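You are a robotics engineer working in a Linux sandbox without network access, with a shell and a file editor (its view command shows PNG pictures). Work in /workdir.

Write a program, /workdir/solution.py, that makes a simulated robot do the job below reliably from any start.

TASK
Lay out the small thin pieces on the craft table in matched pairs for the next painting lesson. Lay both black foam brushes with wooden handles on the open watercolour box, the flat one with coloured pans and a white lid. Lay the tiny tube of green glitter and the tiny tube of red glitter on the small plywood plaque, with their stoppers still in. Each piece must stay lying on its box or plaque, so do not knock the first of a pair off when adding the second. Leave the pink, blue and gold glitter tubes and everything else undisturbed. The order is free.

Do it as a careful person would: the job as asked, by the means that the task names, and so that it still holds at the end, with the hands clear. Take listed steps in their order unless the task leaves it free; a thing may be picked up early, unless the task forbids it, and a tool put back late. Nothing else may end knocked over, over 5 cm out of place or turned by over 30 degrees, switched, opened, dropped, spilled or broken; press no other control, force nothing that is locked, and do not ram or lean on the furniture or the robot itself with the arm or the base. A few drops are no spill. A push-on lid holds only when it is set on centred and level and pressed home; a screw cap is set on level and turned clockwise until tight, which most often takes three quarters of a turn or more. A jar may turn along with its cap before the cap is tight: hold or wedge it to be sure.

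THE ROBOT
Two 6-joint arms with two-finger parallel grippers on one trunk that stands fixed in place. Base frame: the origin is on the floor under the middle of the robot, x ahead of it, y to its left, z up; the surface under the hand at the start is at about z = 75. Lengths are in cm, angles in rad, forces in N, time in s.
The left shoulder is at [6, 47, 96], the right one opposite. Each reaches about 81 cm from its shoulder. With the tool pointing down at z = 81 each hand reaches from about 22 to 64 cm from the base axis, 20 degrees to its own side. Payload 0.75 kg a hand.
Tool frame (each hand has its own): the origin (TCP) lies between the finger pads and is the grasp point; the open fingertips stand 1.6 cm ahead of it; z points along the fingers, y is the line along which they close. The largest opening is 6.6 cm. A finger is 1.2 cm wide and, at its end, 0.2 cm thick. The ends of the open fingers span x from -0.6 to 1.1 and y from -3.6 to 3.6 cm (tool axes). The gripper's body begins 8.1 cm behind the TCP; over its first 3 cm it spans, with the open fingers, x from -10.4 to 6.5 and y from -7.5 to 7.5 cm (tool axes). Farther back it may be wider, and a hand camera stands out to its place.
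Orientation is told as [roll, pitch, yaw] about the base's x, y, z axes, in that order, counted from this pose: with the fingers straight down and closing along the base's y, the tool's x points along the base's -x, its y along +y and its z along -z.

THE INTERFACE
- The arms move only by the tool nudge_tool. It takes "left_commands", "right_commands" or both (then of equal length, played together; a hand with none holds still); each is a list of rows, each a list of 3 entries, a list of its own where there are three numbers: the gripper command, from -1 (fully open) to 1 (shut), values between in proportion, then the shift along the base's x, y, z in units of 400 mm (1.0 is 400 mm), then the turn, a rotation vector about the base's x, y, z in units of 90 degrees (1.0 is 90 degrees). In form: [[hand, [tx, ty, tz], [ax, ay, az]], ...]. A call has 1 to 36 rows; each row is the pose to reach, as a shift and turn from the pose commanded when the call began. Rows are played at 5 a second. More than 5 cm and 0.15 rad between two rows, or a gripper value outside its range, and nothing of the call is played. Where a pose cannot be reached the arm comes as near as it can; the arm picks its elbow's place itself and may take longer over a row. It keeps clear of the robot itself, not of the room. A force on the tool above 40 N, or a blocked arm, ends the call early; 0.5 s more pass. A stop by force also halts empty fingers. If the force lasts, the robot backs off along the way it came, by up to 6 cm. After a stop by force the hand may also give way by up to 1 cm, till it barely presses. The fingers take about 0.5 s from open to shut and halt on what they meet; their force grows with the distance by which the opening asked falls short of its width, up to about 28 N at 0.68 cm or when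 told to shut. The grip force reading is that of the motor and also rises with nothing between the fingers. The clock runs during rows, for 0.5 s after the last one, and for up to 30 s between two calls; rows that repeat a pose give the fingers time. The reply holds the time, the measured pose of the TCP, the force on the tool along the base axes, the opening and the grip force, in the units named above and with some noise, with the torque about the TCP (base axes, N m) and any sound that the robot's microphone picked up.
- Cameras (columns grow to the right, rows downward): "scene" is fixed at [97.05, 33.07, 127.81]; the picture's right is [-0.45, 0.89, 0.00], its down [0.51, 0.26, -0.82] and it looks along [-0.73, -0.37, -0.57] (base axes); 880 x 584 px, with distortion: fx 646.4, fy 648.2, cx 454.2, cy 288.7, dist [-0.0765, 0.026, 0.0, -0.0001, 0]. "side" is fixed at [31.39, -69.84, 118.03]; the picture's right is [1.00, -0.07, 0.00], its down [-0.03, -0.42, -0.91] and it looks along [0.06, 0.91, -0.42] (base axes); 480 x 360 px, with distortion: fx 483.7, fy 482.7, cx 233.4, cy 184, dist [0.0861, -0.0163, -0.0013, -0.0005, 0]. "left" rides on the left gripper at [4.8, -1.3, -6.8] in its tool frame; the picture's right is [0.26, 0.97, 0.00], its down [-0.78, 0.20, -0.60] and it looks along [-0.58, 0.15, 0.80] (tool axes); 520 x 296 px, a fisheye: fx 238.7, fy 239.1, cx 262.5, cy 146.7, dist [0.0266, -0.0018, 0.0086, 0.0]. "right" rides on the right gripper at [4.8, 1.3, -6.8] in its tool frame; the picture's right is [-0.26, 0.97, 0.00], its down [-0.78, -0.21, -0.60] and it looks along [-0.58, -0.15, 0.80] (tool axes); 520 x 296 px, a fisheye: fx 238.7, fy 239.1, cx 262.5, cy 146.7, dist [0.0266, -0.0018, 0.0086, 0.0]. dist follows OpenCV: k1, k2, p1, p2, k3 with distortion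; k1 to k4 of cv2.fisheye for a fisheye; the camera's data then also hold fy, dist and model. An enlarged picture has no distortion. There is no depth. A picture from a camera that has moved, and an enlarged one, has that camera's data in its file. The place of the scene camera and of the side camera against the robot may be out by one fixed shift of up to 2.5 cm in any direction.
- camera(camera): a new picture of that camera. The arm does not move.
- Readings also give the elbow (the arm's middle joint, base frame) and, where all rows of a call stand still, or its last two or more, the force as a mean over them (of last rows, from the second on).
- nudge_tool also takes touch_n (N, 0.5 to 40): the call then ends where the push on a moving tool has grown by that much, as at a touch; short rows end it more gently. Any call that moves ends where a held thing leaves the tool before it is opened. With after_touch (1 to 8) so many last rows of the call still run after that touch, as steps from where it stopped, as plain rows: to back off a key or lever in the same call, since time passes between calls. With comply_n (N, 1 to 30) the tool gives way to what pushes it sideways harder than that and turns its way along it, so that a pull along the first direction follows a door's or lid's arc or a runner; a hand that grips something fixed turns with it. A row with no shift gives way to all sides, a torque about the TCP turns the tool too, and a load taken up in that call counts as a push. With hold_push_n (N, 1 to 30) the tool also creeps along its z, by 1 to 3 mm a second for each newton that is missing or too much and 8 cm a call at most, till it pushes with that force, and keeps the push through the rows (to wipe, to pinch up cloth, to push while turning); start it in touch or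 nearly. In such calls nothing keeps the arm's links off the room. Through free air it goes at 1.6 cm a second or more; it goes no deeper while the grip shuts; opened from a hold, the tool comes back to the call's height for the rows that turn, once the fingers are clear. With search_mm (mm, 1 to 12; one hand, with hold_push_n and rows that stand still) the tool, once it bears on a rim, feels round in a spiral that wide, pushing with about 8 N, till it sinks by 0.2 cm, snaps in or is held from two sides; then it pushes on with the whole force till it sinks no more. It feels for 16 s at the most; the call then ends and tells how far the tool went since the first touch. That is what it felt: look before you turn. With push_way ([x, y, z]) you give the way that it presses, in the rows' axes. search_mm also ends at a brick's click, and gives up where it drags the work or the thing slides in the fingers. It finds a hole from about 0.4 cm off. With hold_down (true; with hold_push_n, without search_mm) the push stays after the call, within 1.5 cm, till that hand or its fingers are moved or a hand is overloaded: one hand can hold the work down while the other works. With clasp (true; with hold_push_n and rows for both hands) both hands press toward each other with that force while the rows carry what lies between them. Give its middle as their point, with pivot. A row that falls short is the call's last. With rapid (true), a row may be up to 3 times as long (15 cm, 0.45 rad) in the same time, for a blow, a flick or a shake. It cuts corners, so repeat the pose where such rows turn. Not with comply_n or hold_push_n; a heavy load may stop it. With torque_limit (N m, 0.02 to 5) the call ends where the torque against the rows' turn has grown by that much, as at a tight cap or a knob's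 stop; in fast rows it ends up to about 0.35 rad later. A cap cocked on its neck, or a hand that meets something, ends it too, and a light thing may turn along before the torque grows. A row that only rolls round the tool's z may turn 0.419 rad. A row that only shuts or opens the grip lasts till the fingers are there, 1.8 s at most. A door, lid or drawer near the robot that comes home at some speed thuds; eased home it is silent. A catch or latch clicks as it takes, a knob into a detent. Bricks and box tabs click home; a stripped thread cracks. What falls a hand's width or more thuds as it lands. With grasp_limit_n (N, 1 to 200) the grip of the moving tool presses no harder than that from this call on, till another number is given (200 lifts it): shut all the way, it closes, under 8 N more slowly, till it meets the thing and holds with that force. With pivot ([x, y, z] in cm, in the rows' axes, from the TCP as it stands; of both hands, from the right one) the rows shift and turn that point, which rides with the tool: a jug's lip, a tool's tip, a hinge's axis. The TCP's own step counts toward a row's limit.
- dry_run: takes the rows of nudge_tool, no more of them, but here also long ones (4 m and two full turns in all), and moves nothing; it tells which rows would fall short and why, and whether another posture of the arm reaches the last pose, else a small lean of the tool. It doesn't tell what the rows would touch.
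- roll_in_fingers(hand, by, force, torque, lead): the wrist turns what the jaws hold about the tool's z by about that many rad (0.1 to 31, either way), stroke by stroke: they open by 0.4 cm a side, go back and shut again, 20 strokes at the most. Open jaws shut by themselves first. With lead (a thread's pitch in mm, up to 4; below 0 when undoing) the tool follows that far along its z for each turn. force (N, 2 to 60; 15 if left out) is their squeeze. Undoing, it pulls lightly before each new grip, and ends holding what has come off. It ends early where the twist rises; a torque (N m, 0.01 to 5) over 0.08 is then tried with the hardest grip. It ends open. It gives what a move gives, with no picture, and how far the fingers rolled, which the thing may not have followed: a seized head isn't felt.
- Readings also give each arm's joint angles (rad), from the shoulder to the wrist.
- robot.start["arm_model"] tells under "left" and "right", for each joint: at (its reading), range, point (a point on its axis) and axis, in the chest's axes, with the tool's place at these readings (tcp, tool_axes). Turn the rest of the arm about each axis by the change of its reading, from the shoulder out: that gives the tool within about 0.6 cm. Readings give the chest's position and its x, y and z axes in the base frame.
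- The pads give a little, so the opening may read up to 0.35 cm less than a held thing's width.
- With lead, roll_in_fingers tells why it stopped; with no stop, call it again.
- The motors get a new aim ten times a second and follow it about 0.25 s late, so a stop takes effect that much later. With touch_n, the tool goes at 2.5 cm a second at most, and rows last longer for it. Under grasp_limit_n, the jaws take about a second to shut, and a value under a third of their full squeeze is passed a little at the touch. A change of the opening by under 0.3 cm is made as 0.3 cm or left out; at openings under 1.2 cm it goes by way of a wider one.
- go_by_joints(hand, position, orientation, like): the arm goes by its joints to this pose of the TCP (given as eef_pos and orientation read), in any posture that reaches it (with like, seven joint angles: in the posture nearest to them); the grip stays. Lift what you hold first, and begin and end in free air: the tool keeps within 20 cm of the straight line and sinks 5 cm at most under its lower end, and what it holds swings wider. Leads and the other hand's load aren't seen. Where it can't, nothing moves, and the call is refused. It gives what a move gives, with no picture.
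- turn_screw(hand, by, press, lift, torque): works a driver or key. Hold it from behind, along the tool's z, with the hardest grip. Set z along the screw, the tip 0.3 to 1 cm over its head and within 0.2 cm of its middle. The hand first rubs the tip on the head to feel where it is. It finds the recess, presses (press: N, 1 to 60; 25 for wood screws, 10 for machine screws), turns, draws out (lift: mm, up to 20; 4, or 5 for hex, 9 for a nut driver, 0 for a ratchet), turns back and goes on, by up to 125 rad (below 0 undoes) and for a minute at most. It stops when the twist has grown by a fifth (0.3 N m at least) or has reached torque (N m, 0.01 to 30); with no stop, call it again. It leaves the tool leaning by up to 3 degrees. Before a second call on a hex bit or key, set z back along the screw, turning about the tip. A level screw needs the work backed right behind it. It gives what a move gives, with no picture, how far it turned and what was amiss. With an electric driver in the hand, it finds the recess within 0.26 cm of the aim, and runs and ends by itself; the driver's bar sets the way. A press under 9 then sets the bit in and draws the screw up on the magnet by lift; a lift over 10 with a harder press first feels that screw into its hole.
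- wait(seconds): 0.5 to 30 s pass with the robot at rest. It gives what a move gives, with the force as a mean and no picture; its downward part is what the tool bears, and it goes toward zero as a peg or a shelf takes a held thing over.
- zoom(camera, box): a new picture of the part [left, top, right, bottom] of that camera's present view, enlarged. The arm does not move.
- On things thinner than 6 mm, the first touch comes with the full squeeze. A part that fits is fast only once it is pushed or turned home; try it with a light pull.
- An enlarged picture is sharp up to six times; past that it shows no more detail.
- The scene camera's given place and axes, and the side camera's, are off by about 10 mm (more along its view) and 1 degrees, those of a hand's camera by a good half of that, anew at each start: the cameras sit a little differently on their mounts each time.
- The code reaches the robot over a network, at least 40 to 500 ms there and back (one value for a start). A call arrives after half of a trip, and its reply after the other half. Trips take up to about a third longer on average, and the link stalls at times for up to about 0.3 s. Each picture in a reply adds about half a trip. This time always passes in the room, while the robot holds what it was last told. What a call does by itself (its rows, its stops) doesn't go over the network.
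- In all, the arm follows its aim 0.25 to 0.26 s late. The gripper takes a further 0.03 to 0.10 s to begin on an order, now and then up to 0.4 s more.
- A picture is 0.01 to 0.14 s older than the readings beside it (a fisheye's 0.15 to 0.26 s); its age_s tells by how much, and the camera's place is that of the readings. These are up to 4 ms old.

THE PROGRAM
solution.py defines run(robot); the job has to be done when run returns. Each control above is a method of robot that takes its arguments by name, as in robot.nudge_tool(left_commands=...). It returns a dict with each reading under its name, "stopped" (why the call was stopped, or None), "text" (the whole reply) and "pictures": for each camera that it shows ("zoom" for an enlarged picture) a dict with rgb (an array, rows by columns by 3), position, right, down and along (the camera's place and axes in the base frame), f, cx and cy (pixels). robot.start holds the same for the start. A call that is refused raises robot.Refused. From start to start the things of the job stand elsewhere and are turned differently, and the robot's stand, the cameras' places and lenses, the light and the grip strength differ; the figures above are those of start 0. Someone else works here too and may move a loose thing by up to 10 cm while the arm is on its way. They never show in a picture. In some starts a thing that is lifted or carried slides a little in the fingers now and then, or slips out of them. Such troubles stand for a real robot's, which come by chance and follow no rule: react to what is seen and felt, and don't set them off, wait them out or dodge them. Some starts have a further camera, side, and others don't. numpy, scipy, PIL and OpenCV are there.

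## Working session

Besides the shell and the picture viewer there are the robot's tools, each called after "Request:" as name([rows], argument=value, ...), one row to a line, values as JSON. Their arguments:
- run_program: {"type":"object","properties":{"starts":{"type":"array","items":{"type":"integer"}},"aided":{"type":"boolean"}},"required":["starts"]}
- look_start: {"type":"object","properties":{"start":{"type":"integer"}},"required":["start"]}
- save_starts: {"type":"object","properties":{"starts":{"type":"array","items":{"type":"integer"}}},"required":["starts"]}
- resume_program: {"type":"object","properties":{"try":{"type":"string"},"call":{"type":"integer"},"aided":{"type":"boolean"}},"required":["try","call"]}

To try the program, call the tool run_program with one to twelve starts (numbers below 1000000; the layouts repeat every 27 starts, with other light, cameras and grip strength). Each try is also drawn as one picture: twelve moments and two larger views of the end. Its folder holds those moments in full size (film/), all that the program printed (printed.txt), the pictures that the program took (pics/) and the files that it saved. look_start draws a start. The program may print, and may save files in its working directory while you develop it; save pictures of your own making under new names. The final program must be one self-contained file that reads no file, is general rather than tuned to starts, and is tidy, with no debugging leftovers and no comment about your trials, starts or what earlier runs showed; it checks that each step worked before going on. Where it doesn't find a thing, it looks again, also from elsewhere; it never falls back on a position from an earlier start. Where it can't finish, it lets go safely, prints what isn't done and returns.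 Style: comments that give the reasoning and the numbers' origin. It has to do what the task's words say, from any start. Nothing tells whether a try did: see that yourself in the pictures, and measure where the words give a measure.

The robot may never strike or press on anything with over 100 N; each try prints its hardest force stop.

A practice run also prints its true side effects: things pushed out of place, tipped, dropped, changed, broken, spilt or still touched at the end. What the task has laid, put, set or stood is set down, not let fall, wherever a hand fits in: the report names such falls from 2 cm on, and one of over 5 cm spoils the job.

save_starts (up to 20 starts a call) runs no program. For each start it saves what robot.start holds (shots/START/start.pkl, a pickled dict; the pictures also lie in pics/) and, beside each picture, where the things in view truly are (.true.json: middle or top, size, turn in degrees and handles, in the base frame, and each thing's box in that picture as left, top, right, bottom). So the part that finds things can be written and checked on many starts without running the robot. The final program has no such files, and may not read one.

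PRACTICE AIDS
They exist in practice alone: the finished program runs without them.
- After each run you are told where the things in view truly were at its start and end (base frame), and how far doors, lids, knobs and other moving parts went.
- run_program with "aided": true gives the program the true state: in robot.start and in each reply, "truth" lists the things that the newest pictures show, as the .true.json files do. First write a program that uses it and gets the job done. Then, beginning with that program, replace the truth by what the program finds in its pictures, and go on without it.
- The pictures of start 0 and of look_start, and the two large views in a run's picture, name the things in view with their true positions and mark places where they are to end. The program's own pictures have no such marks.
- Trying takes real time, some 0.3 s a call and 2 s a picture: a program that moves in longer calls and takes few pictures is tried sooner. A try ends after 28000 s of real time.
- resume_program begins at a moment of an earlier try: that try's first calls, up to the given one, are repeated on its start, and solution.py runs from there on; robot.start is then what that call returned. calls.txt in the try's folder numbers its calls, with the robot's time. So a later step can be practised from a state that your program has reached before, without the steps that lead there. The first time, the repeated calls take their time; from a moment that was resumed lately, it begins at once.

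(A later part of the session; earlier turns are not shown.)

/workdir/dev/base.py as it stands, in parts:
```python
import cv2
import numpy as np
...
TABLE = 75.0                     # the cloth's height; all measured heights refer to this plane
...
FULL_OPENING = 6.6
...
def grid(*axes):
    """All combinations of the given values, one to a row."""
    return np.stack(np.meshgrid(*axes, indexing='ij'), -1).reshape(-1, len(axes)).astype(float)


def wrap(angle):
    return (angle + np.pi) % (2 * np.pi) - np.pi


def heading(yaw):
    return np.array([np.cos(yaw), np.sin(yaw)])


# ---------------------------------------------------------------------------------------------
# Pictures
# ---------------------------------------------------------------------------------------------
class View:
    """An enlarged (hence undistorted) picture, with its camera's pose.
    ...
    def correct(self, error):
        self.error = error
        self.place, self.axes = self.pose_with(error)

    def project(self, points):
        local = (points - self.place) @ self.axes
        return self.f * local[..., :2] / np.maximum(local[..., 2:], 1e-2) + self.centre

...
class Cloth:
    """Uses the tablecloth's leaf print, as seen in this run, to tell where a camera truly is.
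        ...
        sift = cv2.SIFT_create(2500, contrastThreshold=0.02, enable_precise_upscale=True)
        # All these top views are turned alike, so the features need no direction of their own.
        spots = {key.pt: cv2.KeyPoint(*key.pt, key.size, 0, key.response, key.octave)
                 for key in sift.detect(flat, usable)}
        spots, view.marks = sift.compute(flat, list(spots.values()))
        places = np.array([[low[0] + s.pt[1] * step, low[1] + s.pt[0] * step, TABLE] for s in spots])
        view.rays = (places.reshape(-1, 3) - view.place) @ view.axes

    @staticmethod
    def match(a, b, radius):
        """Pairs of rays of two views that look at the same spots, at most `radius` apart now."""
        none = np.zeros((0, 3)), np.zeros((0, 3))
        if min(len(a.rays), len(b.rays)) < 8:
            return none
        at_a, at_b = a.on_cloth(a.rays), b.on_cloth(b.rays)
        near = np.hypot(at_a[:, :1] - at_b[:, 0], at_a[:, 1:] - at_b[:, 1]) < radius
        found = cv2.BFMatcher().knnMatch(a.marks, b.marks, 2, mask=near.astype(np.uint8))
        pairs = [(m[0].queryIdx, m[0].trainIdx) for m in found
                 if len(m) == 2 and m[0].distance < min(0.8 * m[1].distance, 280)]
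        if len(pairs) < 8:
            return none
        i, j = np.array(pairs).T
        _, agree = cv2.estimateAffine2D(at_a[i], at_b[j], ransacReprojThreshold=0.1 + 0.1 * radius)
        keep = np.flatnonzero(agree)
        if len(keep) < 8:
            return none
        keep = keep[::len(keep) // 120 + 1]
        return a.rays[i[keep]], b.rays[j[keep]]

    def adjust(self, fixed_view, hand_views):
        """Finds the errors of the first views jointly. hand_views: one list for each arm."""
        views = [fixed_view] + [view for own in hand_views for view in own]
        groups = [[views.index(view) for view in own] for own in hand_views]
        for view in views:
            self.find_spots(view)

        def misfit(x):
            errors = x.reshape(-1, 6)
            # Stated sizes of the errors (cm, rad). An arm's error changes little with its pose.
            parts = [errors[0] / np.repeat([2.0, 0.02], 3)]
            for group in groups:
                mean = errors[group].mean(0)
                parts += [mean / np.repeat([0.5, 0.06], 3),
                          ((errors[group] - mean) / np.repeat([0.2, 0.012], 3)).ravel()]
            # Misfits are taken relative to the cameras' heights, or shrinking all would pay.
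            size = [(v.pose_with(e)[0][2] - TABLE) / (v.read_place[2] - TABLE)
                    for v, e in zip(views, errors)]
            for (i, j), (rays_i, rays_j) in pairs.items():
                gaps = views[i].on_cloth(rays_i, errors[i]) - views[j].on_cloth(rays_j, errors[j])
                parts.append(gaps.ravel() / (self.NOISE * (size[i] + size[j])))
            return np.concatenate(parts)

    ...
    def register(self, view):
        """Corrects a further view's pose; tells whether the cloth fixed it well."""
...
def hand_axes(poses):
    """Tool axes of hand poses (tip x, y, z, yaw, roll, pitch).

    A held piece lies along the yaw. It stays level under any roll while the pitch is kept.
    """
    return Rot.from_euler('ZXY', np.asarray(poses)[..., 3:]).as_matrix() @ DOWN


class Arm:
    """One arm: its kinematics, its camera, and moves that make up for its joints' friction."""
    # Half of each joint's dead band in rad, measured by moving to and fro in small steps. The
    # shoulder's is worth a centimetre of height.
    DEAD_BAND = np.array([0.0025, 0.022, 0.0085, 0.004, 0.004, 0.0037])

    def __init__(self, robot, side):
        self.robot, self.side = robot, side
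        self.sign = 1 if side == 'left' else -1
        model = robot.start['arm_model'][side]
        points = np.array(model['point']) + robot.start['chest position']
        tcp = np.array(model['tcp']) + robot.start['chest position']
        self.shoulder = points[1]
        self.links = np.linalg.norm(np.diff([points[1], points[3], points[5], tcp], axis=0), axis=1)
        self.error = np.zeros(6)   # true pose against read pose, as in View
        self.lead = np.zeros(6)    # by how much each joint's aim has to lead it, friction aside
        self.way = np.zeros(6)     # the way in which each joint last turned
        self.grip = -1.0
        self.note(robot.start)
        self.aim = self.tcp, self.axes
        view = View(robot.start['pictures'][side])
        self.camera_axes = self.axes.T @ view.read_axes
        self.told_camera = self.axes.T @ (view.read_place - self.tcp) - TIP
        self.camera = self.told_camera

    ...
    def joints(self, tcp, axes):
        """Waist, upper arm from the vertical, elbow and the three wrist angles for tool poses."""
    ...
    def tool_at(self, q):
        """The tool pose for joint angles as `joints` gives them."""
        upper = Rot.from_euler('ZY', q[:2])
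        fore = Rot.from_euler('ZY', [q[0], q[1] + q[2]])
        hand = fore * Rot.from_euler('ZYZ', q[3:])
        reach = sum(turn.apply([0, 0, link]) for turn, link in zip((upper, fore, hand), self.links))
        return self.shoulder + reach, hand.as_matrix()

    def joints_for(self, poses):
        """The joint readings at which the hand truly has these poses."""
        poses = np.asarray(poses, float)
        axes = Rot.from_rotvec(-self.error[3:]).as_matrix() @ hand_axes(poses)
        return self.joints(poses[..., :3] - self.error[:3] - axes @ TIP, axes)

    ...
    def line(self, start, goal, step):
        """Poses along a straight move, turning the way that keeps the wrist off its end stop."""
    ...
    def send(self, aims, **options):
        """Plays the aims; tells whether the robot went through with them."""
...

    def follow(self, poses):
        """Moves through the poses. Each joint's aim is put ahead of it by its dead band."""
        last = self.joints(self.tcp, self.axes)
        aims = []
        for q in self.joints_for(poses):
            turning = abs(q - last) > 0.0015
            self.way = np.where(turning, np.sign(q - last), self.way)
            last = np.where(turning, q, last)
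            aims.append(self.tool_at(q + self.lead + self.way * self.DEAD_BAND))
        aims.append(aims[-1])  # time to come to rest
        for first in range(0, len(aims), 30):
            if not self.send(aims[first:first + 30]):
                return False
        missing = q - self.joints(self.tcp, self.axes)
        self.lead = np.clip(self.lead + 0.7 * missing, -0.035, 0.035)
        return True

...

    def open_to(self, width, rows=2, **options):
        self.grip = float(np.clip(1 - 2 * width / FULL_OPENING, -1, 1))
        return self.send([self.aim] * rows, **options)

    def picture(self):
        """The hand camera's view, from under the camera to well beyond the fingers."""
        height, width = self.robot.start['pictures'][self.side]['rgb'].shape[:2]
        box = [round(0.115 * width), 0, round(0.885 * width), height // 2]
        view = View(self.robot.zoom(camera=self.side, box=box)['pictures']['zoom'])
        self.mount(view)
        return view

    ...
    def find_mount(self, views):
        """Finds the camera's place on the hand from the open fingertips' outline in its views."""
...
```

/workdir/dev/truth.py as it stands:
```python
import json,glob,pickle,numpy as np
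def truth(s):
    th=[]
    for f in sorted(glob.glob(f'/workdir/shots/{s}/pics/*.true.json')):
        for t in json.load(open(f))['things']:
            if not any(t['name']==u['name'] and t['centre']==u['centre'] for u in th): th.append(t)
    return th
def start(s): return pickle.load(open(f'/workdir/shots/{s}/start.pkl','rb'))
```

View /workdir/view/m.png

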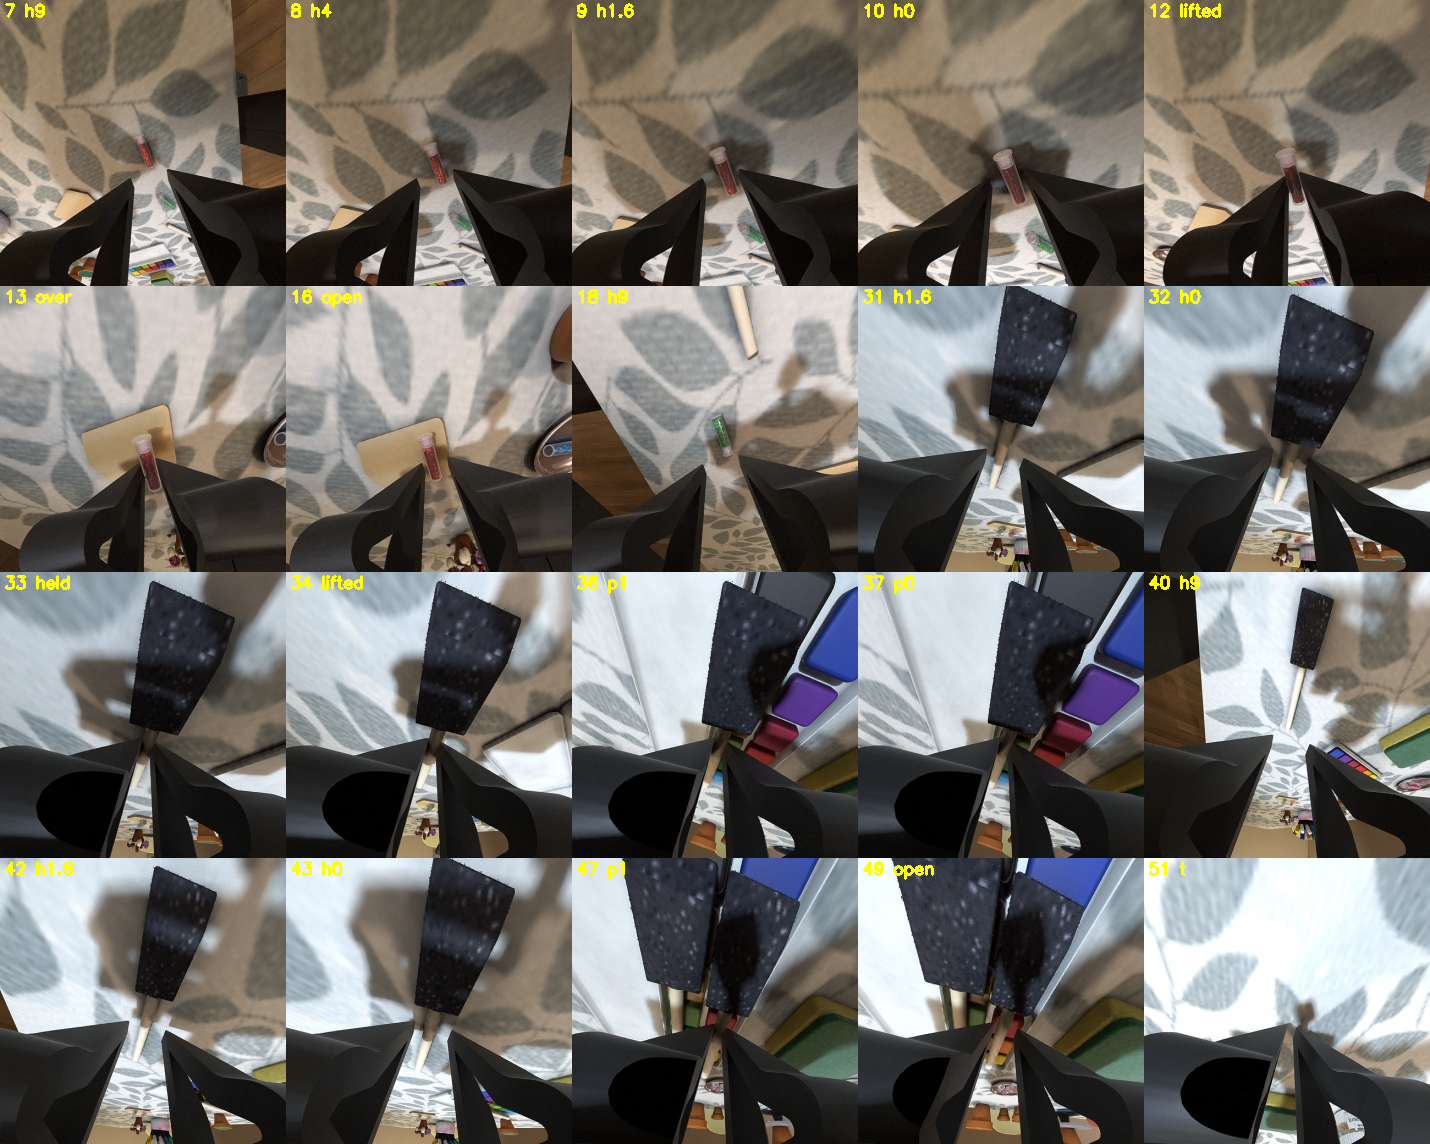

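```bash
cd /workdir; python - <<'EOF'
s=open('dev/base.py').read()
i=s.index('# ---------------------------------------------------------------------------------------------\n# Arms')
open('dev/p1.py','w').write(s[:i])
open('dev/p3.py','w').write(s[i:])
EOF
python - <<'EOF'
import re
p='/workdir/dev/p3.py'; s=open(p).read()
s=s.replace('''    DEAD_BAND = np.array([0.0025, 0.022, 0.0085, 0.004, 0.004, 0.0037])
''','''    DEAD_BAND = np.array([0.0025, 0.021, 0.0076, 0.0027, 0.0034, 0.0039])
''')
s=s.replace('''        self.aim = self.tcp, self.axes
        view = View''','''        # At rest the shoulder and the elbow hang below their aims by about their dead bands.
        self.aim = self.tool_at(self.joints(self.tcp, self.axes) - [0, 0.0185, 0.0065, 0, 0, 0])
        view = View''')
a=s.index('    def follow('); b=s.index('    def open_to(')
s=s[:a]+'''    @staticmethod
    def sag(q):
        """What the aims must add to carry the arm's weight; fitted to where it comes to rest."""
        upper, fore = np.sin(q[1]), np.sin(q[1] + q[2])
        return np.array([0, -0.0185 * upper - 0.0154 * fore, -0.0067 * fore, 0, 0.003, 0])

    def follow(self, poses):
        """Moves through the poses. Each joint's aim is put ahead of it by its dead band."""
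        first = last = self.joints(self.tcp, self.axes)
        aims = [self.joints(*self.aim)]
        for q in self.joints_for(poses):
            turning = abs(q - last) > 0.0025
            self.way = np.where(turning, np.sign(q - last), self.way)
            last = np.where(turning, q, last)
            aim = q + self.sag(q) + self.lead + self.way * self.DEAD_BAND
            # A step is halved until it is within the limits for one row (5 cm, 0.15 rad).
            (p0, r0), (p1, r1) = self.tool_at(aims[-1]), self.tool_at(aim)
            count = int(max(np.linalg.norm(p1 - p0) / 4, Rot.from_matrix(r1 @ r0.T).magnitude() / 0.125))
            aims.extend(np.linspace(aims[-1], aim, count + 2)[1:])
        aims = [self.tool_at(aim) for aim in aims[1:] + aims[-1:]]  # the last twice, to come to rest
        for row in range(0, len(aims), 34):
            if not self.send(aims[row:row + 34]):
                return False
        missing = q - self.joints(self.tcp, self.axes)
        self.lead += np.where(abs(q - first) > 0.0025, 0.4 * np.clip(missing, -0.01, 0.01), 0)
        return True

    def go(self, *goals, step=2.0):
        """Moves in straight lines through the goals; tells whether it got to the last."""
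        poses = [self.pose]
        for goal in goals:
            poses.extend(self.line(poses[-1], goal, step))
        poses[-1:-1] = [poses[-1] + share * (poses[-2] - poses[-1]) for share in (0.4, 0.12)]
        return self.follow(poses[1:]) and np.linalg.norm(self.pose[:3] - poses[-1][:3]) < 1.5

'''+s[b:]
s=s.replace('''        self.grip = -1.0
''','''        self.grip = -1.0
        self.park = np.array([34, 32 * self.sign, TABLE + 17, 0, 0, 0.0])
''')
open(p,'w').write(s)
EOF
cat > dev/p2.py <<'EOF'
# ---------------------------------------------------------------------------------------------
# Things
# ---------------------------------------------------------------------------------------------

def placed(points, poses):
    """Points (n, 2) of a thing's own frame in the base frame, for poses (..., 3) of x, y, yaw."""
    poses = np.asarray(poses)[..., None, :]
    cos, sin = np.cos(poses[..., 2]), np.sin(poses[..., 2])
    u, v = points[:, 0], points[:, 1]
    return np.stack([poses[..., 0] + cos * u - sin * v, poses[..., 1] + sin * u + cos * v], -1)


class Thing:
    def __init__(self, name):
        self.name = name
        self.pose = None  # x, y, yaw where it was last seen


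class Support(Thing):
    def inside(self, points):
        """How far points lie inside the outline; negative outside."""
        corners = placed(self.OUTLINE, self.pose)
        sides = np.roll(corners, -1, 0) - corners
        inward = sides[:, ::-1] * [-1, 1] / np.linalg.norm(sides, axis=1, keepdims=True)
        return np.sum((points[..., None, :] - corners) * inward, -1).min(-1)


class Plaque(Support):
    OUTLINE = np.array([[-4.6, -3], [3.0, -3], [4.6, 0], [3.0, 3], [-4.6, 3]])
    SPACING = 3.1
    # Pairs of places side by side about the middle of the rectangle: u, v, direction, cost.
    SLOTS = np.array([[-0.6 - side * np.sin(way), side * np.cos(way), way, np.cos(way) ** 2]
                      for way, side in grid(np.radians(range(0, 180, 15)), [-1.55, 1.55])])

    def top(self, points):
        return np.full(points.shape[:-1], TABLE + 0.6)

    def cost(self, points):
        return np.zeros(points.shape[:-1])


class Box(Support):
    OUTLINE = np.array([[-8.25, -6.7], [8.25, -6.7], [8.25, 6.7], [-8.25, 6.7]])
    SPACING = 3.3
    SLOTS = np.array([[u, v, 0, 0.4 * abs(u)] for u in (0, -1.3, 1.3)
                      for v in (-1.55, -4.85, -3.2, 3.3, 1.8, 4.9)])

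    def on_lid(self, points):
        return (points - self.pose[:2]) @ heading(self.pose[2] + np.pi / 2) > 0

    def top(self, points):
        return TABLE + np.where(self.on_lid(points), 0.4, 1.45)

    def cost(self, points):
        return 25.0 * self.on_lid(points)


class Piece(Thing):
    REST = 0.6  # a lying piece's axis above what it lies on: all are 1.2 cm thick

    def __init__(self, name, support):
        super().__init__(name)
        self.support = support
        self.mate = None

    def gap(self, poses, centres, radii):
        """The free space between this piece, at each of the poses, and a set of discs."""
        own = placed(self.DISCS, poses)
        apart = np.linalg.norm(own[..., :, None, :] - centres, axis=-1)
        return (apart - self.DISCS[:, 2:] - radii).min((-1, -2))

    def discs(self):
        return placed(self.DISCS, self.pose), self.DISCS[:, 2]


class Tube(Piece):
    DISCS = np.array([[u, 0, 0.65] for u in np.linspace(-1.7, 1.7, 5)])
    ENDS = np.array([[-2.2, 0], [2.2, 0]])
    WING = 0.0
    ROLL = np.radians(12)
    GRIPS = [0.0]


class Brush(Piece):
    DISCS = np.array([[u, 0, 1.4] for u in (-5.2, -4.2, -3.2)] + [[u, 0, 0.45] for u in np.linspace(-1.5, 6, 11)])
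    ENDS = np.array([[-6.4, 0], [6.4, 0]])
    WING = 1.3
    ROLL = np.radians(26)
    GRIPS = [0.3, 2.5]


EOF
cat > dev/p4.py <<'EOF'


# ---------------------------------------------------------------------------------------------
# Planning
# ---------------------------------------------------------------------------------------------

OPENING = 2.8        # the fingers' gap on the way down to a piece
CARRY = TABLE + 4.3  # the tip's height with a load: clear of a brush on the box (2.9), yet low
# The hand's outermost corners from the tip, in tool axes: the fingers' bulge, the camera, the
# fingers' rail and the motor's housing.
HAND = np.vstack([grid([-2.8, 2.8], [-4, 4], [-6.5]), grid([5.5], [-2.8, 2.8], [-7.5]),
                  grid([-3, 3], [-7.5, 7.5], [-9.7]), grid([6.1, -7, -10.8], [-3, 3], [-9.8])])

Plan = namedtuple('Plan', 'cost arm piece grasp spot roll')


def raised(poses, by):
    return poses + np.array([0, 0, by, 0, 0, 0])


def at_height(pose, z):
    return raised(pose, max(z - pose[2], 0))


def grasp_table(piece):
    """The ways to hold a piece: hand's yaw against it, roll, pitch, where along it, how deep."""
    grasps = grid([0, np.pi], np.radians([0, -10, 10]), np.radians(range(-40, 41, 8)), piece.GRIPS, [0])
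    roll, pitch = grasps[:, 1], grasps[:, 2]
    grasps[:, 4] = (piece.REST - tip_height(roll, pitch, OPENING)) / (np.cos(roll) * np.cos(pitch))
    return grasps


def tip_height(roll, pitch, opening):
    """The tip's height at which the lowest corner of a fingertip (1 x 0.2 cm) is just free."""
    return 0.12 + 0.5 * abs(np.sin(pitch)) + (opening / 2 + 0.2) * abs(np.sin(roll))


def hand_pose(spots, grasps, rolls, rest):
    """Hand poses that hold a piece `rest` above its spots (x, y, yaw, ground), row by row."""
    x, y, yaw, ground = spots.T[:4]
    turn, _, pitch, along, depth = grasps.T
    poses = np.array([x + along * np.cos(yaw), y + along * np.sin(yaw), ground + rest,
                      wrap(yaw + turn), rolls, pitch]).T
    poses[..., :3] += depth[..., None] * hand_axes(poses)[..., 2]
    return poses


def pick_pose(piece, spots, grasps):
    return hand_pose(spots, grasps, grasps[..., 1], piece.REST)


def place_pose(piece, spots, grasps, rolls):
    """The pose at which the piece, or else an opening finger, is about a millimetre off the ground."""
    rest = piece.REST + 0.1 + piece.WING * abs(np.sin(rolls - grasps[..., 1]))
    poses = hand_pose(spots, grasps, rolls, rest)
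    poses[..., 2] = np.maximum(poses[..., 2], spots[..., 3] + tip_height(rolls, poses[..., 5], 2.0))
    return poses


def strain(arm, poses, slack=0.0):
    """How unwelcome hand poses are for an arm; infinite where they are ruled out."""
    q = arm.joints_for(raised(poses, 2))
    upper, fore, _ = arm.links
    span = np.sqrt(upper ** 2 + fore ** 2 + 2 * upper * fore * np.cos(q[:, 2]))
    body = poses[:, None, :3] + HAND @ hand_axes(poses).transpose(0, 2, 1)
    x, height = body[..., 0], body[..., 2] - TABLE
    # The robot's base plate reaches to x = 17.5 and 8 cm above the table; a margin is added.
    in_plate = np.minimum(18.5 - x, 9.5 - height).max(1)
    # Things up to 12 cm tall stand at the back of the table, beyond the box and the plaque.
    beyond = np.hypot(x, body[..., 1]) - np.maximum(np.hypot(poses[:, :1], poses[:, 1:2]) + 2, 54)
    in_clutter = np.minimum(beyond, 12.7 - height).max(1)
    # Near full stretch (60.6 cm) friction reads as tens of newtons; a straight wrist flips over.
    cost = (np.maximum(span - 53, 0) / 2) ** 2 + (np.maximum(0.6 - q[:, 4], 0) / 0.2) ** 2
    cost += 0.5 * np.maximum(in_clutter, 0) ** 2 + np.maximum(in_plate + 1.5, 0) ** 2
    cost += np.maximum(5 - height.min(1), 0) ** 2 + np.maximum(abs(q[:, 5]) - 2.3, 0) * 3
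    barred = (span > 57.6 + slack) | (q[:, 4] < 0.3 - 0.1 * slack) | (abs(q[:, 5]) > 2.8 + 0.1 * slack)
    barred |= (abs(q[:, 3]) > 2.0) | (in_plate > 0) | (height.min(1) < 2.5)
    return np.where(barred, np.inf, cost)


def passable(arm, *poses):
    """Whether the arm can go through these poses in straight lines."""
    path = np.vstack([poses[0]] + [arm.line(a, b, 2.0) for a, b in zip(poses, poses[1:])])
    smooth = abs(np.diff(arm.joints_for(path), axis=0)).max() < 0.5
    return smooth and np.isfinite(strain(arm, path, slack=1.2)).all()


def carry_route(start, goal):
    """Up, away from the base plate so that the hand has room to turn, and over to the goal."""
    route = [at_height(start, CARRY), at_height(goal, max(CARRY, goal[2] + 2))]
    if start[0] < 30:
        route.insert(1, np.concatenate([[32], route[0][1:]]))
    return route


# ---------------------------------------------------------------------------------------------
# The job
# ---------------------------------------------------------------------------------------------

class Job:
    def __init__(self, robot):
        self.robot = robot
        self.arms = [Arm(robot, 'left'), Arm(robot, 'right')]
        self.cloth = Cloth()
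        box, plaque = Box('watercolour box'), Plaque('plaque')
        self.supports = [box, plaque]
        self.pieces = [Tube('red glitter tube', plaque), Tube('green glitter tube', plaque),
                       Brush('first foam brush', box), Brush('second foam brush', box)]
        for i, piece in enumerate(self.pieces):
            piece.mate = self.pieces[i ^ 1]
        self.scene_error = np.zeros(6)
        self.failed = []  # picks that did not work: arm and pose

    # ----- Looking -----

    def scene(self):
        """The fixed camera's view of the part of the table that the arms can reach."""
        whole = View(self.robot.start['pictures']['scene'])
        height, width = whole.rgb.shape[:2]
        corners = whole.project(grid([16, 68], [-38, 38], [TABLE]))
        box = np.clip([corners.min(0), corners.max(0)], 0, [width, height]).astype(int)
        view = View(self.robot.zoom(camera='scene', box=box.ravel().tolist())['pictures']['zoom'])
        view.correct(self.scene_error)
        return view

    def look(self, arm):
        """A hand camera's view; it also brings the hand's true pose up to date."""
        view = arm.picture()
        if self.cloth.register(view):
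            arm.error = view.error
        return view

    def tour(self, arm, look):
        """Pictures from the parking place and from two places over the arm's half of the table."""
        views = [look(arm)]
        for x, y in ((31, 8), (47, 12)):
            arm.go([x, arm.sign * y, TABLE + 17, 0, 0, 0], step=3)
            views.append(look(arm))
        arm.go(arm.park, step=3)
        return views

    def calibrate(self):
        for arm in self.arms:
            arm.go(arm.park, step=3)
        tours = [self.tour(arm, Arm.picture) for arm in self.arms]
        for arm, views in zip(self.arms, tours):
            arm.find_mount(views)
        scene = self.scene()
        self.cloth.adjust(scene, tours)
        self.scene_error = scene.error
        for arm, views in zip(self.arms, tours):
            arm.error = np.mean([view.error for view in views], 0)

    def survey(self, views=()):
        views = [self.scene(), *views]
        for thing in self.supports + self.pieces:
            if not self.find(thing, views):
                thing.pose = None

    def ground(self, points):
        """The height of what a piece would lie on at these points."""
        height = np.full(points.shape[:-1], TABLE)
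        for support in self.supports:
            if support.pose is not None:
                height = np.where(support.inside(points) > 0, support.top(points), height)
        return height

    def spot(self, piece):
        return np.append(piece.pose, self.ground(piece.pose[:2]))

    def done(self, piece):
        """Whether the piece was seen lying well within its support."""
        support = piece.support
        if piece.pose is None or support.pose is None:
            return False
        return support.inside(piece.pose[:2]) > 0.7 and support.inside(placed(piece.ENDS, piece.pose)).min() > -0.4

    # ----- Choosing -----

    def room(self, piece, spots):
        """The free space left between the other pieces and this one, fingers included."""
        room = np.full(len(spots), np.inf)
        for other in self.pieces:
            if other is not piece and other.pose is not None:
                room = np.minimum(room, piece.gap(spots[:, :3], *other.discs()))
        return room

    def slots(self, piece):
        """Spots on the piece's support (x, y, yaw, height, cost), with the index of each one's twin."""
        support, mate = piece.support, piece.mate
        spots = np.column_stack([placed(support.SLOTS, support.pose), support.SLOTS[:, 2] + support.pose[2]])
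        cost = support.SLOTS[:, 3]
        if self.done(mate):
            beside = grid([0, -1.3, 1.3], [-support.SPACING, support.SPACING])
            spots = np.vstack([spots, np.column_stack([placed(beside, mate.pose), np.full(6, mate.pose[2])])])
            cost = np.append(cost + 1, 0.4 * abs(beside[:, 0])) + 10 * np.sin(spots[:, 2] - mate.pose[2]) ** 2
        spots, cost = np.vstack([spots, spots + [0, 0, np.pi]]), np.tile(cost, 2)
        room = self.room(piece, spots)
        rim = np.minimum(support.inside(spots[:, :2]) - 1.2, support.inside(placed(piece.ENDS, spots)).min(1))
        cost = cost + support.cost(spots[:, :2]) + 3 * np.maximum(1.5 - room, 0) ** 2 + 20 * np.maximum(0.4 - rim, 0) ** 2
        cost[(room < 0.3) | (rim < 0)] = np.inf
        return np.column_stack([spots, support.top(spots[:, :2]), cost])

    def free_spots(self, piece):
        """Spots on the bare cloth midway between the arms, where one can leave a piece for the other."""
        spots = grid([31, 34, 37], np.arange(-9, 10, 3), np.radians(range(0, 360, 30)))
        room = self.room(piece, spots)
        for support in self.supports:
            if support.pose is not None:
                room = np.minimum(room, -support.inside(placed(piece.DISCS, spots)).max(1) - 1.4)
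        cost = (abs(spots[:, 0] - 33) + abs(spots[:, 1])) / 4 + np.maximum(3 - room, 0) ** 2
        cost[room < 1.5] = np.inf
        spots = np.column_stack([spots, np.full(len(spots), TABLE), cost])
        return spots[np.argsort(cost)[:24]]

    def pick_cost(self, arm, piece, source, grasps):
        poses = pick_pose(piece, np.tile(source, (len(grasps), 1)), grasps)
        cost = strain(arm, poses) + (grasps[:, 1] / 0.08) ** 2 + (grasps[:, 2] / 0.35) ** 2 + (grasps[:, 3] / 1.5) ** 2
        for tried_by, pose in self.failed:
            if tried_by is arm:
                cost += 2 * np.exp(-np.sum((wrap(poses[:, 3:] - pose[3:]) / 0.2) ** 2, 1)) * (np.linalg.norm(poses[:, :2] - pose[:2], axis=1) < 4)
        return cost

    def place_cost(self, arm, piece, spots, grasps):
        """The cost of each spot, grasp and roll, and the rolls."""
        rolls = np.linspace(-piece.ROLL, piece.ROLL, 9)
        i, j, k = grid(range(len(spots)), range(len(grasps)), range(9)).astype(int).T
        cost = np.full(len(i), np.inf)
        twist = (rolls[k] - grasps[j, 1]) * piece.WING
        rows = np.isfinite(spots[i, 4]) & (abs(twist) < 0.6)
        if rows.any():
            poses = place_pose(piece, spots[i[rows]], grasps[j[rows]], rolls[k[rows]])
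            cost[rows] = strain(arm, poses) + 4 * (rolls[k[rows]] / piece.ROLL) ** 2 + spots[i[rows], 4]
        return cost.reshape(len(spots), len(grasps), 9), rolls

    def best(self, piece, source, spots, twins=False):
        """The cheapest plan to take a piece from the source to one of the spots."""
        grasps = grasp_table(piece)
        places = [self.place_cost(arm, piece, spots, grasps) for arm in self.arms]
        rolls = places[0][1]
        places = np.array([cost for cost, _ in places])
        cost = places + np.array([self.pick_cost(arm, piece, source, grasps) for arm in self.arms])[:, None, :, None]
        if twins:
            # The spot beside it has to be reached as well, and the harder one is best taken first.
            later = (places + (grasps[:, 2:3] / 0.35) ** 2).min((0, 2, 3))[np.arange(len(spots)) ^ 1]
            cost += 1.2 * np.minimum(later, 60)[:, None, None]
        for index in np.argsort(cost, axis=None)[:150]:
            a, s, g, r = np.unravel_index(index, cost.shape)
            if not np.isfinite(cost[a, s, g, r]):
                break
            arm = self.arms[a]
            pick, place = pick_pose(piece, source, grasps[g]), place_pose(piece, spots[s], grasps[g], rolls[r])
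            if passable(arm, arm.park, raised(pick, 8), *carry_route(pick, place), raised(place, 8), arm.park):
                return Plan(cost[a, s, g, r], arm, piece, grasps[g], spots[s], rolls[r])
        return Plan(np.inf, None, piece, None, None, None)

    def plan(self, piece):
        """Straight to the support, or by way of a free spot where only the other arm does well there."""
        slots, twins = self.slots(piece), not self.done(piece.mate)
        direct = self.best(piece, self.spot(piece), slots, twins)
        if direct.cost > 8:
            first = self.best(piece, self.spot(piece), self.free_spots(piece))
            if first.arm:
                second = self.best(piece, first.spot[:4], slots, twins)
                cost = first.cost + second.cost + 6
                if second.arm is not first.arm and cost < direct.cost:
                    return first._replace(cost=cost)
        return direct

    # ----- Moving -----

    def fetch(self, plan):
        """Takes the piece; gives the grasp as it came out, or None."""
        arm, piece, grasp = plan.arm, plan.piece, plan.grasp.copy()
        arm.grip = 1 - 2 * OPENING / FULL_OPENING
        planned = piece.pose
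        for height, step in ((8, 3), (3.5, 1.5), (1.5, 0.8)):
            pick = pick_pose(piece, self.spot(piece), grasp)
            if not arm.go(raised(pick, height), step=step):
                self.failed.append((arm, pick))
                return None
            if not self.find(piece, [self.look(arm)], 1.5):
                return None
            piece.pose[2] = planned[2] + wrap(2 * (piece.pose[2] - planned[2])) / 2
        pick = pick_pose(piece, self.spot(piece), grasp)
        for _ in range(3):
            if not arm.go(pick, step=0.5):
                self.failed.append((arm, pick))
                return None
            self.look(arm)
            if abs(arm.pose[2] - pick[2]) < 0.12:
                break
        arm.open_to(0, grasp_limit_n=12)
        if not 0.55 < arm.width < 1.5:
            self.failed.append((arm, pick))
            return None
        grasp[3] += (arm.pose - pick)[:2] @ heading(piece.pose[2])
        grasp[4] -= arm.pose[2] - pick[2]
        grasp[1:3] = arm.pose[4:]
        return grasp

    def aim(self, plan, grasp, spots):
        """The best place pose for the piece in hand."""
        arm, piece = plan.arm, plan.piece
        cost, rolls = self.place_cost(arm, piece, spots, grasp[None])
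        cost = cost[:, 0] + np.minimum(np.linalg.norm(spots[:, :2] - plan.spot[:2], axis=1), 3)[:, None]
        for index in np.argsort(cost, axis=None)[:40]:
            s, r = np.unravel_index(index, cost.shape)
            place = place_pose(piece, spots[s], grasp, rolls[r])
            if np.isfinite(cost[s, r]) and passable(arm, *carry_route(arm.pose, place)):
                return place
        return None

    def lay(self, plan, grasp):
        arm, piece = plan.arm, plan.piece
        place = place_pose(piece, plan.spot, grasp, plan.roll)
        if not arm.go(*carry_route(arm.pose, place)) or arm.width < 0.55:
            return False
        view = self.look(arm)
        if plan.spot[3] > TABLE:
            if not self.find(piece.support, [self.scene(), view], 1.5):
                return False
        arm.go(raised(place, 1.0), step=0.7)
        self.look(arm)
        arm.go(place, step=0.4)
        self.look(arm)
        return True

    def retire(self, arm):
        """Lets go, rises straight up and parks; gives a picture of the place it has left."""
        if arm.grip > 0.9:
            arm.open_to(arm.width + 0.9, rows=3)
        pose = arm.pose
        arm.go(raised(pose, 1.5), step=0.5)
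        arm.go(at_height(pose, TABLE + 9))
        view = self.look(arm)
        arm.go(arm.park, step=3)
        return view

    def work(self):
        self.calibrate()
        views = []
        for _ in range(12):
            self.survey(views)
            todo = [piece for piece in self.pieces if not self.done(piece)]
            if not todo:
                return
            plans = [self.plan(piece) for piece in todo if piece.support is todo[0].support]
            plan = min(plans, key=lambda plan: plan.cost)
            if plan.arm is None:
                return
            grasp = self.fetch(plan)
            if grasp is not None:
                self.lay(plan, grasp)
            views = [self.retire(plan.arm)]
EOF
sed -i 's/^import cv2$/from collections import namedtuple\n\nimport cv2/' dev/p1.py
cat > dev/plantest.py <<'EOF'
import sys,time; sys.path.insert(0,'/workdir/dev')
exec(''.join(open(f'/workdir/dev/p{i}.py').read() for i in (1,2,3,4)))
from truth import *
np.set_printoptions(precision=1,suppress=True,linewidth=200)
class R: pass
def mk(s):
    r=R(); r.start=start(s); j=Job(r); T=truth(s)
    j.arms[0].error[3:]=np.radians([2.7,-1.5,-3.3]); j.arms[1].error[3:]=np.radians([-2.4,0,3.2])
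    get=lambda n:sorted([t for t in T if t['name']==n],key=lambda t:t['centre'][1])
    P=lambda t,o=0:np.array([*t['centre'][:2],np.radians(t['yaw']+o)])
    j.supports[0].pose=P(get('paint box')[0]); j.supports[1].pose=P(get('plywood plaque')[0])
    for p,t in zip(j.pieces,get('glitter tube')[:2]): p.pose=P(t,90)
    for p,t in zip(j.pieces[2:],get('foam brush')): p.pose=P(t)
    return j,T
if __name__=='__main__':
  for s in (map(int,sys.argv[1:]) if len(sys.argv)>1 else range(27)):
    j,T=mk(s); t0=time.time(); out=[]
    caps=np.array([[*t['centre'][:2],t['foot_top_z'][1]] for t in T if 'marker' in t['name']]).reshape(-1,3)
    for _ in range(8):
        todo=[p for p in j.pieces if not j.done(p)]
        if not todo: break
        plan=min([j.plan(p) for p in todo if p.support is todo[0].support],key=lambda p:p.cost)
        if plan.arm is None: out.append('NONE'); break
        pl=place_pose(plan.piece,plan.spot,plan.grasp,plan.roll)
        body=pl[:3]+HAND@hand_axes(pl).T
        cl=np.maximum(np.linalg.norm(body[:,None,:2]-caps[:,:2],axis=2),body[:,None,2]-caps[:,2]).min() if len(caps) else 99
        out.append(f"{plan.piece.name[0]}{plan.arm.side[0].upper()} c{plan.cost:.0f} p{np.degrees(plan.grasp[2]):.0f} r{np.degrees(plan.grasp[1]):.0f}/{np.degrees(plan.roll):.0f}"+(f" a{plan.grasp[3]}" if plan.grasp[3]>1 else '')+{75.0:' RELAY',75.4:' LID'}.get(round(plan.spot[3],2),'')+(f' cl{cl:.1f}' if cl<6 else ''))
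        plan.piece.pose=plan.spot[:3].copy()
    print(s,f'{time.time()-t0:.0f}s',' | '.join(out))
EOF
time python dev/plantest.py
```

```text
0 3s rR c4 p24 r0/0 | gR c1 p-16 r0/0 cl4.8 | sL c3 p24 r0/6 | fL c2 p-24 r0/0
1 3s gR c5 p-24 r0/3 | rR c2 p24 r0/3 | fL c0 p0 r0/0 | sL c0 p0 r0/6
2 3s gR c3 p-16 r0/0 cl2.5 | rR c1 p-8 r0/0 cl1.0 | sL c2 p8 r0/-6 | fL c5 p0 r0/20
3 2s gR c2 p-16 r0/0 cl2.3 | rR c1 p-8 r0/0 cl1.4 | fL c3 p-8 r0/20 | sL c2 p8 r0/-13
4 4s rR c4 p24 r0/0 | gR c1 p-16 r0/3 | sL c6 p24 r0/13 | fL c5 p-24 r0/-20
5 3s gR c4 p-16 r0/-3 | rR c2 p-8 r0/-3 | sL c6 p-8 r0/13 | fL c5 p-16 r0/20
6 2s gR c3 p-16 r0/0 | rR c1 p-8 r0/0 | sL c4 p24 r0/13 | fL c2 p-16 r0/-13
7 2s gR c3 p-16 r0/0 | rR c1 p-8 r0/0 | sL c4 p16 r0/20 | fR c3 p-8 r0/13
8 2s gR c2 p-16 r0/0 | rR c1 p16 r0/0 | sL c1 p-8 r0/-6 | fL c1 p-16 r0/-6
9 3s gR c1 p-16 r0/0 cl2.3 | rR c1 p-8 r0/0 cl1.0 | sL c2 p-16 r0/6 | fL c5 p0 r0/-6
10 3s gR c2 p-16 r0/0 cl2.3 | rR c1 p-16 r0/0 cl2.3 | fL c1 p8 r0/0 | sL c2 p-8 r0/13
11 5s gR c2 p-24 r0/0 cl3.3 | rR c2 p24 r0/0 | fL c10 p-32 r0/-6 | sL c8 p-32 r0/-13
12 4s gR c2 p-16 r0/0 | rR c2 p24 r0/0 | fR c7 p-24 r0/6 | sL c11 p24 r0/26
13 3s gR c2 p-16 r0/0 | rR c1 p16 r0/0 | fL c1 p-8 r0/0 | sL c2 p-16 r0/6
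14 4s gR c2 p-16 r0/0 | rR c1 p-8 r0/0 | fL c7 p24 r0/-13 | sL c5 p24 r0/-20
15 3s gR c3 p-16 r0/0 cl5.5 | rR c1 p-8 r0/0 cl4.5 | fL c2 p-16 r0/6 | sL c2 p24 r0/-6
16 3s gR c7 p-24 r0/-3 | rR c4 p-16 r0/-3 | fL c0 p0 r0/0 | sL c1 p0 r0/-6
17 5s gR c3 p-16 r0/0 | rR c2 p24 r0/0 | fR c5 p-16 r0/13 | sL c9 p-8 r0/0 RELAY | sR c3 p-24 r0/13
18 3s gR c3 p-16 r0/0 cl2.3 | rR c2 p24 r0/0 | sL c3 p-16 r0/13 | fL c2 p8 r0/-13
19 3s gR c3 p-16 r0/0 cl2.3 | rR c1 p-8 r0/0 cl4.4 | sL c8 p-16 r0/-20 | fL c6 p-24 r0/-26
20 3s gR c1 p-16 r0/0 | rR c1 p-8 r0/0 | sL c4 p24 r0/13 | fL c2 p-16 r0/-6
21 3s gR c2 p-16 r0/0 | rR c1 p-8 r0/0 | sL c5 p24 r0/20 | fR c4 p0 r0/6
22 3s gR c1 p-16 r0/0 | rR c1 p-8 r0/0 cl6.0 | sL c2 p-8 r0/13 | fL c7 p-16 r-10/6
23 3s gR c2 p-16 r0/0 cl4.1 | rR c1 p-8 r0/0 cl3.5 | sL c4 p16 r0/-6 | fL c5 p-16 r0/13
24 3s rR c0 p8 r0/0 | gR c0 p0 r0/0 | sL c1 p16 r0/0 | fR c7 p16 r10/0
25 4s gR c3 p-16 r0/0 cl4.1 | rR c1 p-8 r0/0 cl4.1 | sL c12 p24 r0/-20 | fL c8 p-24 r0/26
26 2s rR c3 p24 r0/0 | gR c1 p-16 r0/0 | sL c2 p-16 r0/0 | fL c2 p-16 r0/-6
real	1m19.701s
user	1m16.812s
sys	0m2.233s
```

```bash
cd /workdir; sed -i 's/in_clutter = np.minimum(beyond, 12.7 - height).max(1)/in_clutter = np.minimum(beyond, 14 - height).max(1)/; s/cost += 0.5 \* np.maximum(in_clutter, 0)/cost += 0.6 * np.maximum(in_clutter, 0)/' dev/p4.py
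cat > dev/tail.py <<'EOF'


import pickle,time
np.set_printoptions(precision=2,suppress=True,linewidth=220)
USE_TRUTH=True
class Spy:
    def __init__(s,r): s.r=r; s.start=r.start; s.Refused=r.Refused; s.truth=r.start.get('truth') or []; s.n=0; s.t=0; s.last=None
    def __getattr__(s,name):
        def f(**kw):
            rep=getattr(s.r,name)(**kw); s.n+=1; s.t=rep.get('time',s.t)
            if rep.get('pictures'): s.truth=rep.get('truth') or []
            if rep.get('stopped'): print('STOP',s.n,rep['stopped'])
            if 'sound' in rep.get('text',''): print('SOUND',s.n,[l for l in rep['text'].split('\n') if 'sound' in l])
            return rep
        return f
def true_poses(T,thing):
    name={'Box':'paint box','Plaque':'plywood plaque','Tube':'glitter tube','Brush':'foam brush'}[type(thing).__name__]
    out=[]
    for t in T:
        if t['name']!=name: continue
        yaw=np.radians(t['yaw'])
        if name=='glitter tube':
            d=[np.array(u['centre'])-t['centre'] for u in T if u['name']=='stopper']; d=[x for x in d if 2.1<np.linalg.norm(x)<2.5]
            yaw=np.arctan2(d[0][1],d[0][0]) if d else yaw+np.pi/2
        out.append((np.array([*t['centre'][:2],yaw]),t))
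    return out
class Dev(Job):
    def __init__(s,robot):
        super().__init__(robot); s.SAVE=[]; s.tag='cal'; s.known={}
        for a in s.arms:
            def go(*g,a=a,f=a.go,**kw):
                ok=f(*g,**kw); e=a.pose-g[-1]; e[3]=wrap(e[3]); print('   go',a.side[0],ok,np.array(g[-1][:3]),'err',e[:3],np.degrees(e[3:]),'F',round(np.linalg.norm(a.force)),'w',a.width); return ok
            def picture(a=a,f=a.picture):
                v=f(); s.keep(v,a); return v
            a.go=go; a.picture=picture
    def keep(s,v,a=None):
        v.truth=s.robot.truth; v.n=s.robot.n; v.tag=s.tag; v.side=a.side if a else 'scene'; s.SAVE.append(v)
    def tour(s,arm,look): return super().tour(arm,(lambda a:a.picture()) if look is Arm.picture else look)
    def scene(s): v=super().scene(); s.keep(v); return v
    def look(s,arm):
        v=super().look(arm); v.hand=arm.pose; v.width=arm.width; v.reg=s.cloth.dbg
        msg=''
        if s.tag in('fetch','lay','retire'):
            P=arm.pose; A=hand_axes(P); c=true_poses(v.truth,s.cur)
            if c:
                p,t=min(c,key=lambda c:np.linalg.norm(c[0][:2]-P[:2])); msg=f"piece in hand {(np.array(t['centre'])-P[:3])@A} z {t['centre'][2]} dyaw {np.degrees(wrap(2*(p[2]-P[3]))/2):.0f} tilt {t['tilt']}"
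        print('   look',v.n,s.cloth.dbg[:2],round(float(s.cloth.dbg[2]),2),v.error[:3],np.degrees(v.error[3:]),msg); return v
    def calibrate(s):
        super().calibrate(); print('cal',s.cloth.dbg,s.scene_error,[a.camera-a.told_camera for a in s.arms])
    if USE_TRUTH:
      def find(s,thing,views,reach=None):
        c=[x for v in views for x in true_poses(v.truth,thing)][:2]
        if not c: print('   not in view',thing.name); return False
        old=s.known.get(thing)
        if old is None: p=sorted(c,key=lambda c:c[0][1])[-1 if thing.name[0] in 'gs' else 0][0]
        else:
            m=s.known.get(getattr(thing,'mate',None))
            if m is not None and len(c)==2:
                p=min([(c[0][0],c[1][0]),(c[1][0],c[0][0])],key=lambda x:np.sqrt(np.linalg.norm(x[0][:2]-old[:2]))+np.sqrt(np.linalg.norm(x[1][:2]-m[:2])))[0]
            else: p=min(c,key=lambda c:np.linalg.norm(c[0][:2]-old[:2]))[0]
            if np.linalg.norm(p[:2]-old[:2])>1: print('   MOVED',thing.name,old,p,'call',s.robot.n)
            if reach and np.linalg.norm(p[:2]-old[:2])>reach: return False
        thing.pose=p.copy(); s.known[thing]=p.copy(); return True
    def survey(s,*a,**k):
        s.tag='survey'; r=super().survey(*a,**k); print('survey',s.robot.n,s.robot.t,[(t.name[:6],None if t.pose is None else t.pose) for t in s.supports+s.pieces]); return r
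    def fetch(s,plan):
        s.tag='fetch'; s.cur=plan.piece; print('PLAN',plan.piece.name,plan.arm.side,round(plan.cost,1),plan.grasp,plan.spot,round(plan.roll,2)); g=super().fetch(plan); print('grasp',g,plan.arm.width); return g
    def lay(s,*a):
        s.tag='lay'; r=super().lay(*a); print('lay',r); return r
    def retire(s,*a):
        s.tag='retire'; return super().retire(*a)
def run(robot):
    robot=Spy(robot); j=Dev(robot)
    try: j.work()
    finally:
        print('END',[(p.name,bool(j.done(p))) for p in j.pieces])
        out=[]
        for v in j.SAVE:
            d={k:x for k,x in v.__dict__.items() if k in 'f centre read_axes read_place pivot error place axes truth n tag side hand width reg tip'.split()}
            d['png']=cv2.imencode('.png',v.rgb)[1]; d['hid']=cv2.imencode('.png',v.hidden)[1]; out.append(d)
        pickle.dump(out,open('views.pkl','wb'))
EOF
cat dev/p1.py dev/p2.py dev/p3.py dev/p4.py dev/tail.py > solution.py; python -c "import solution"
```

```text
(no output)
```

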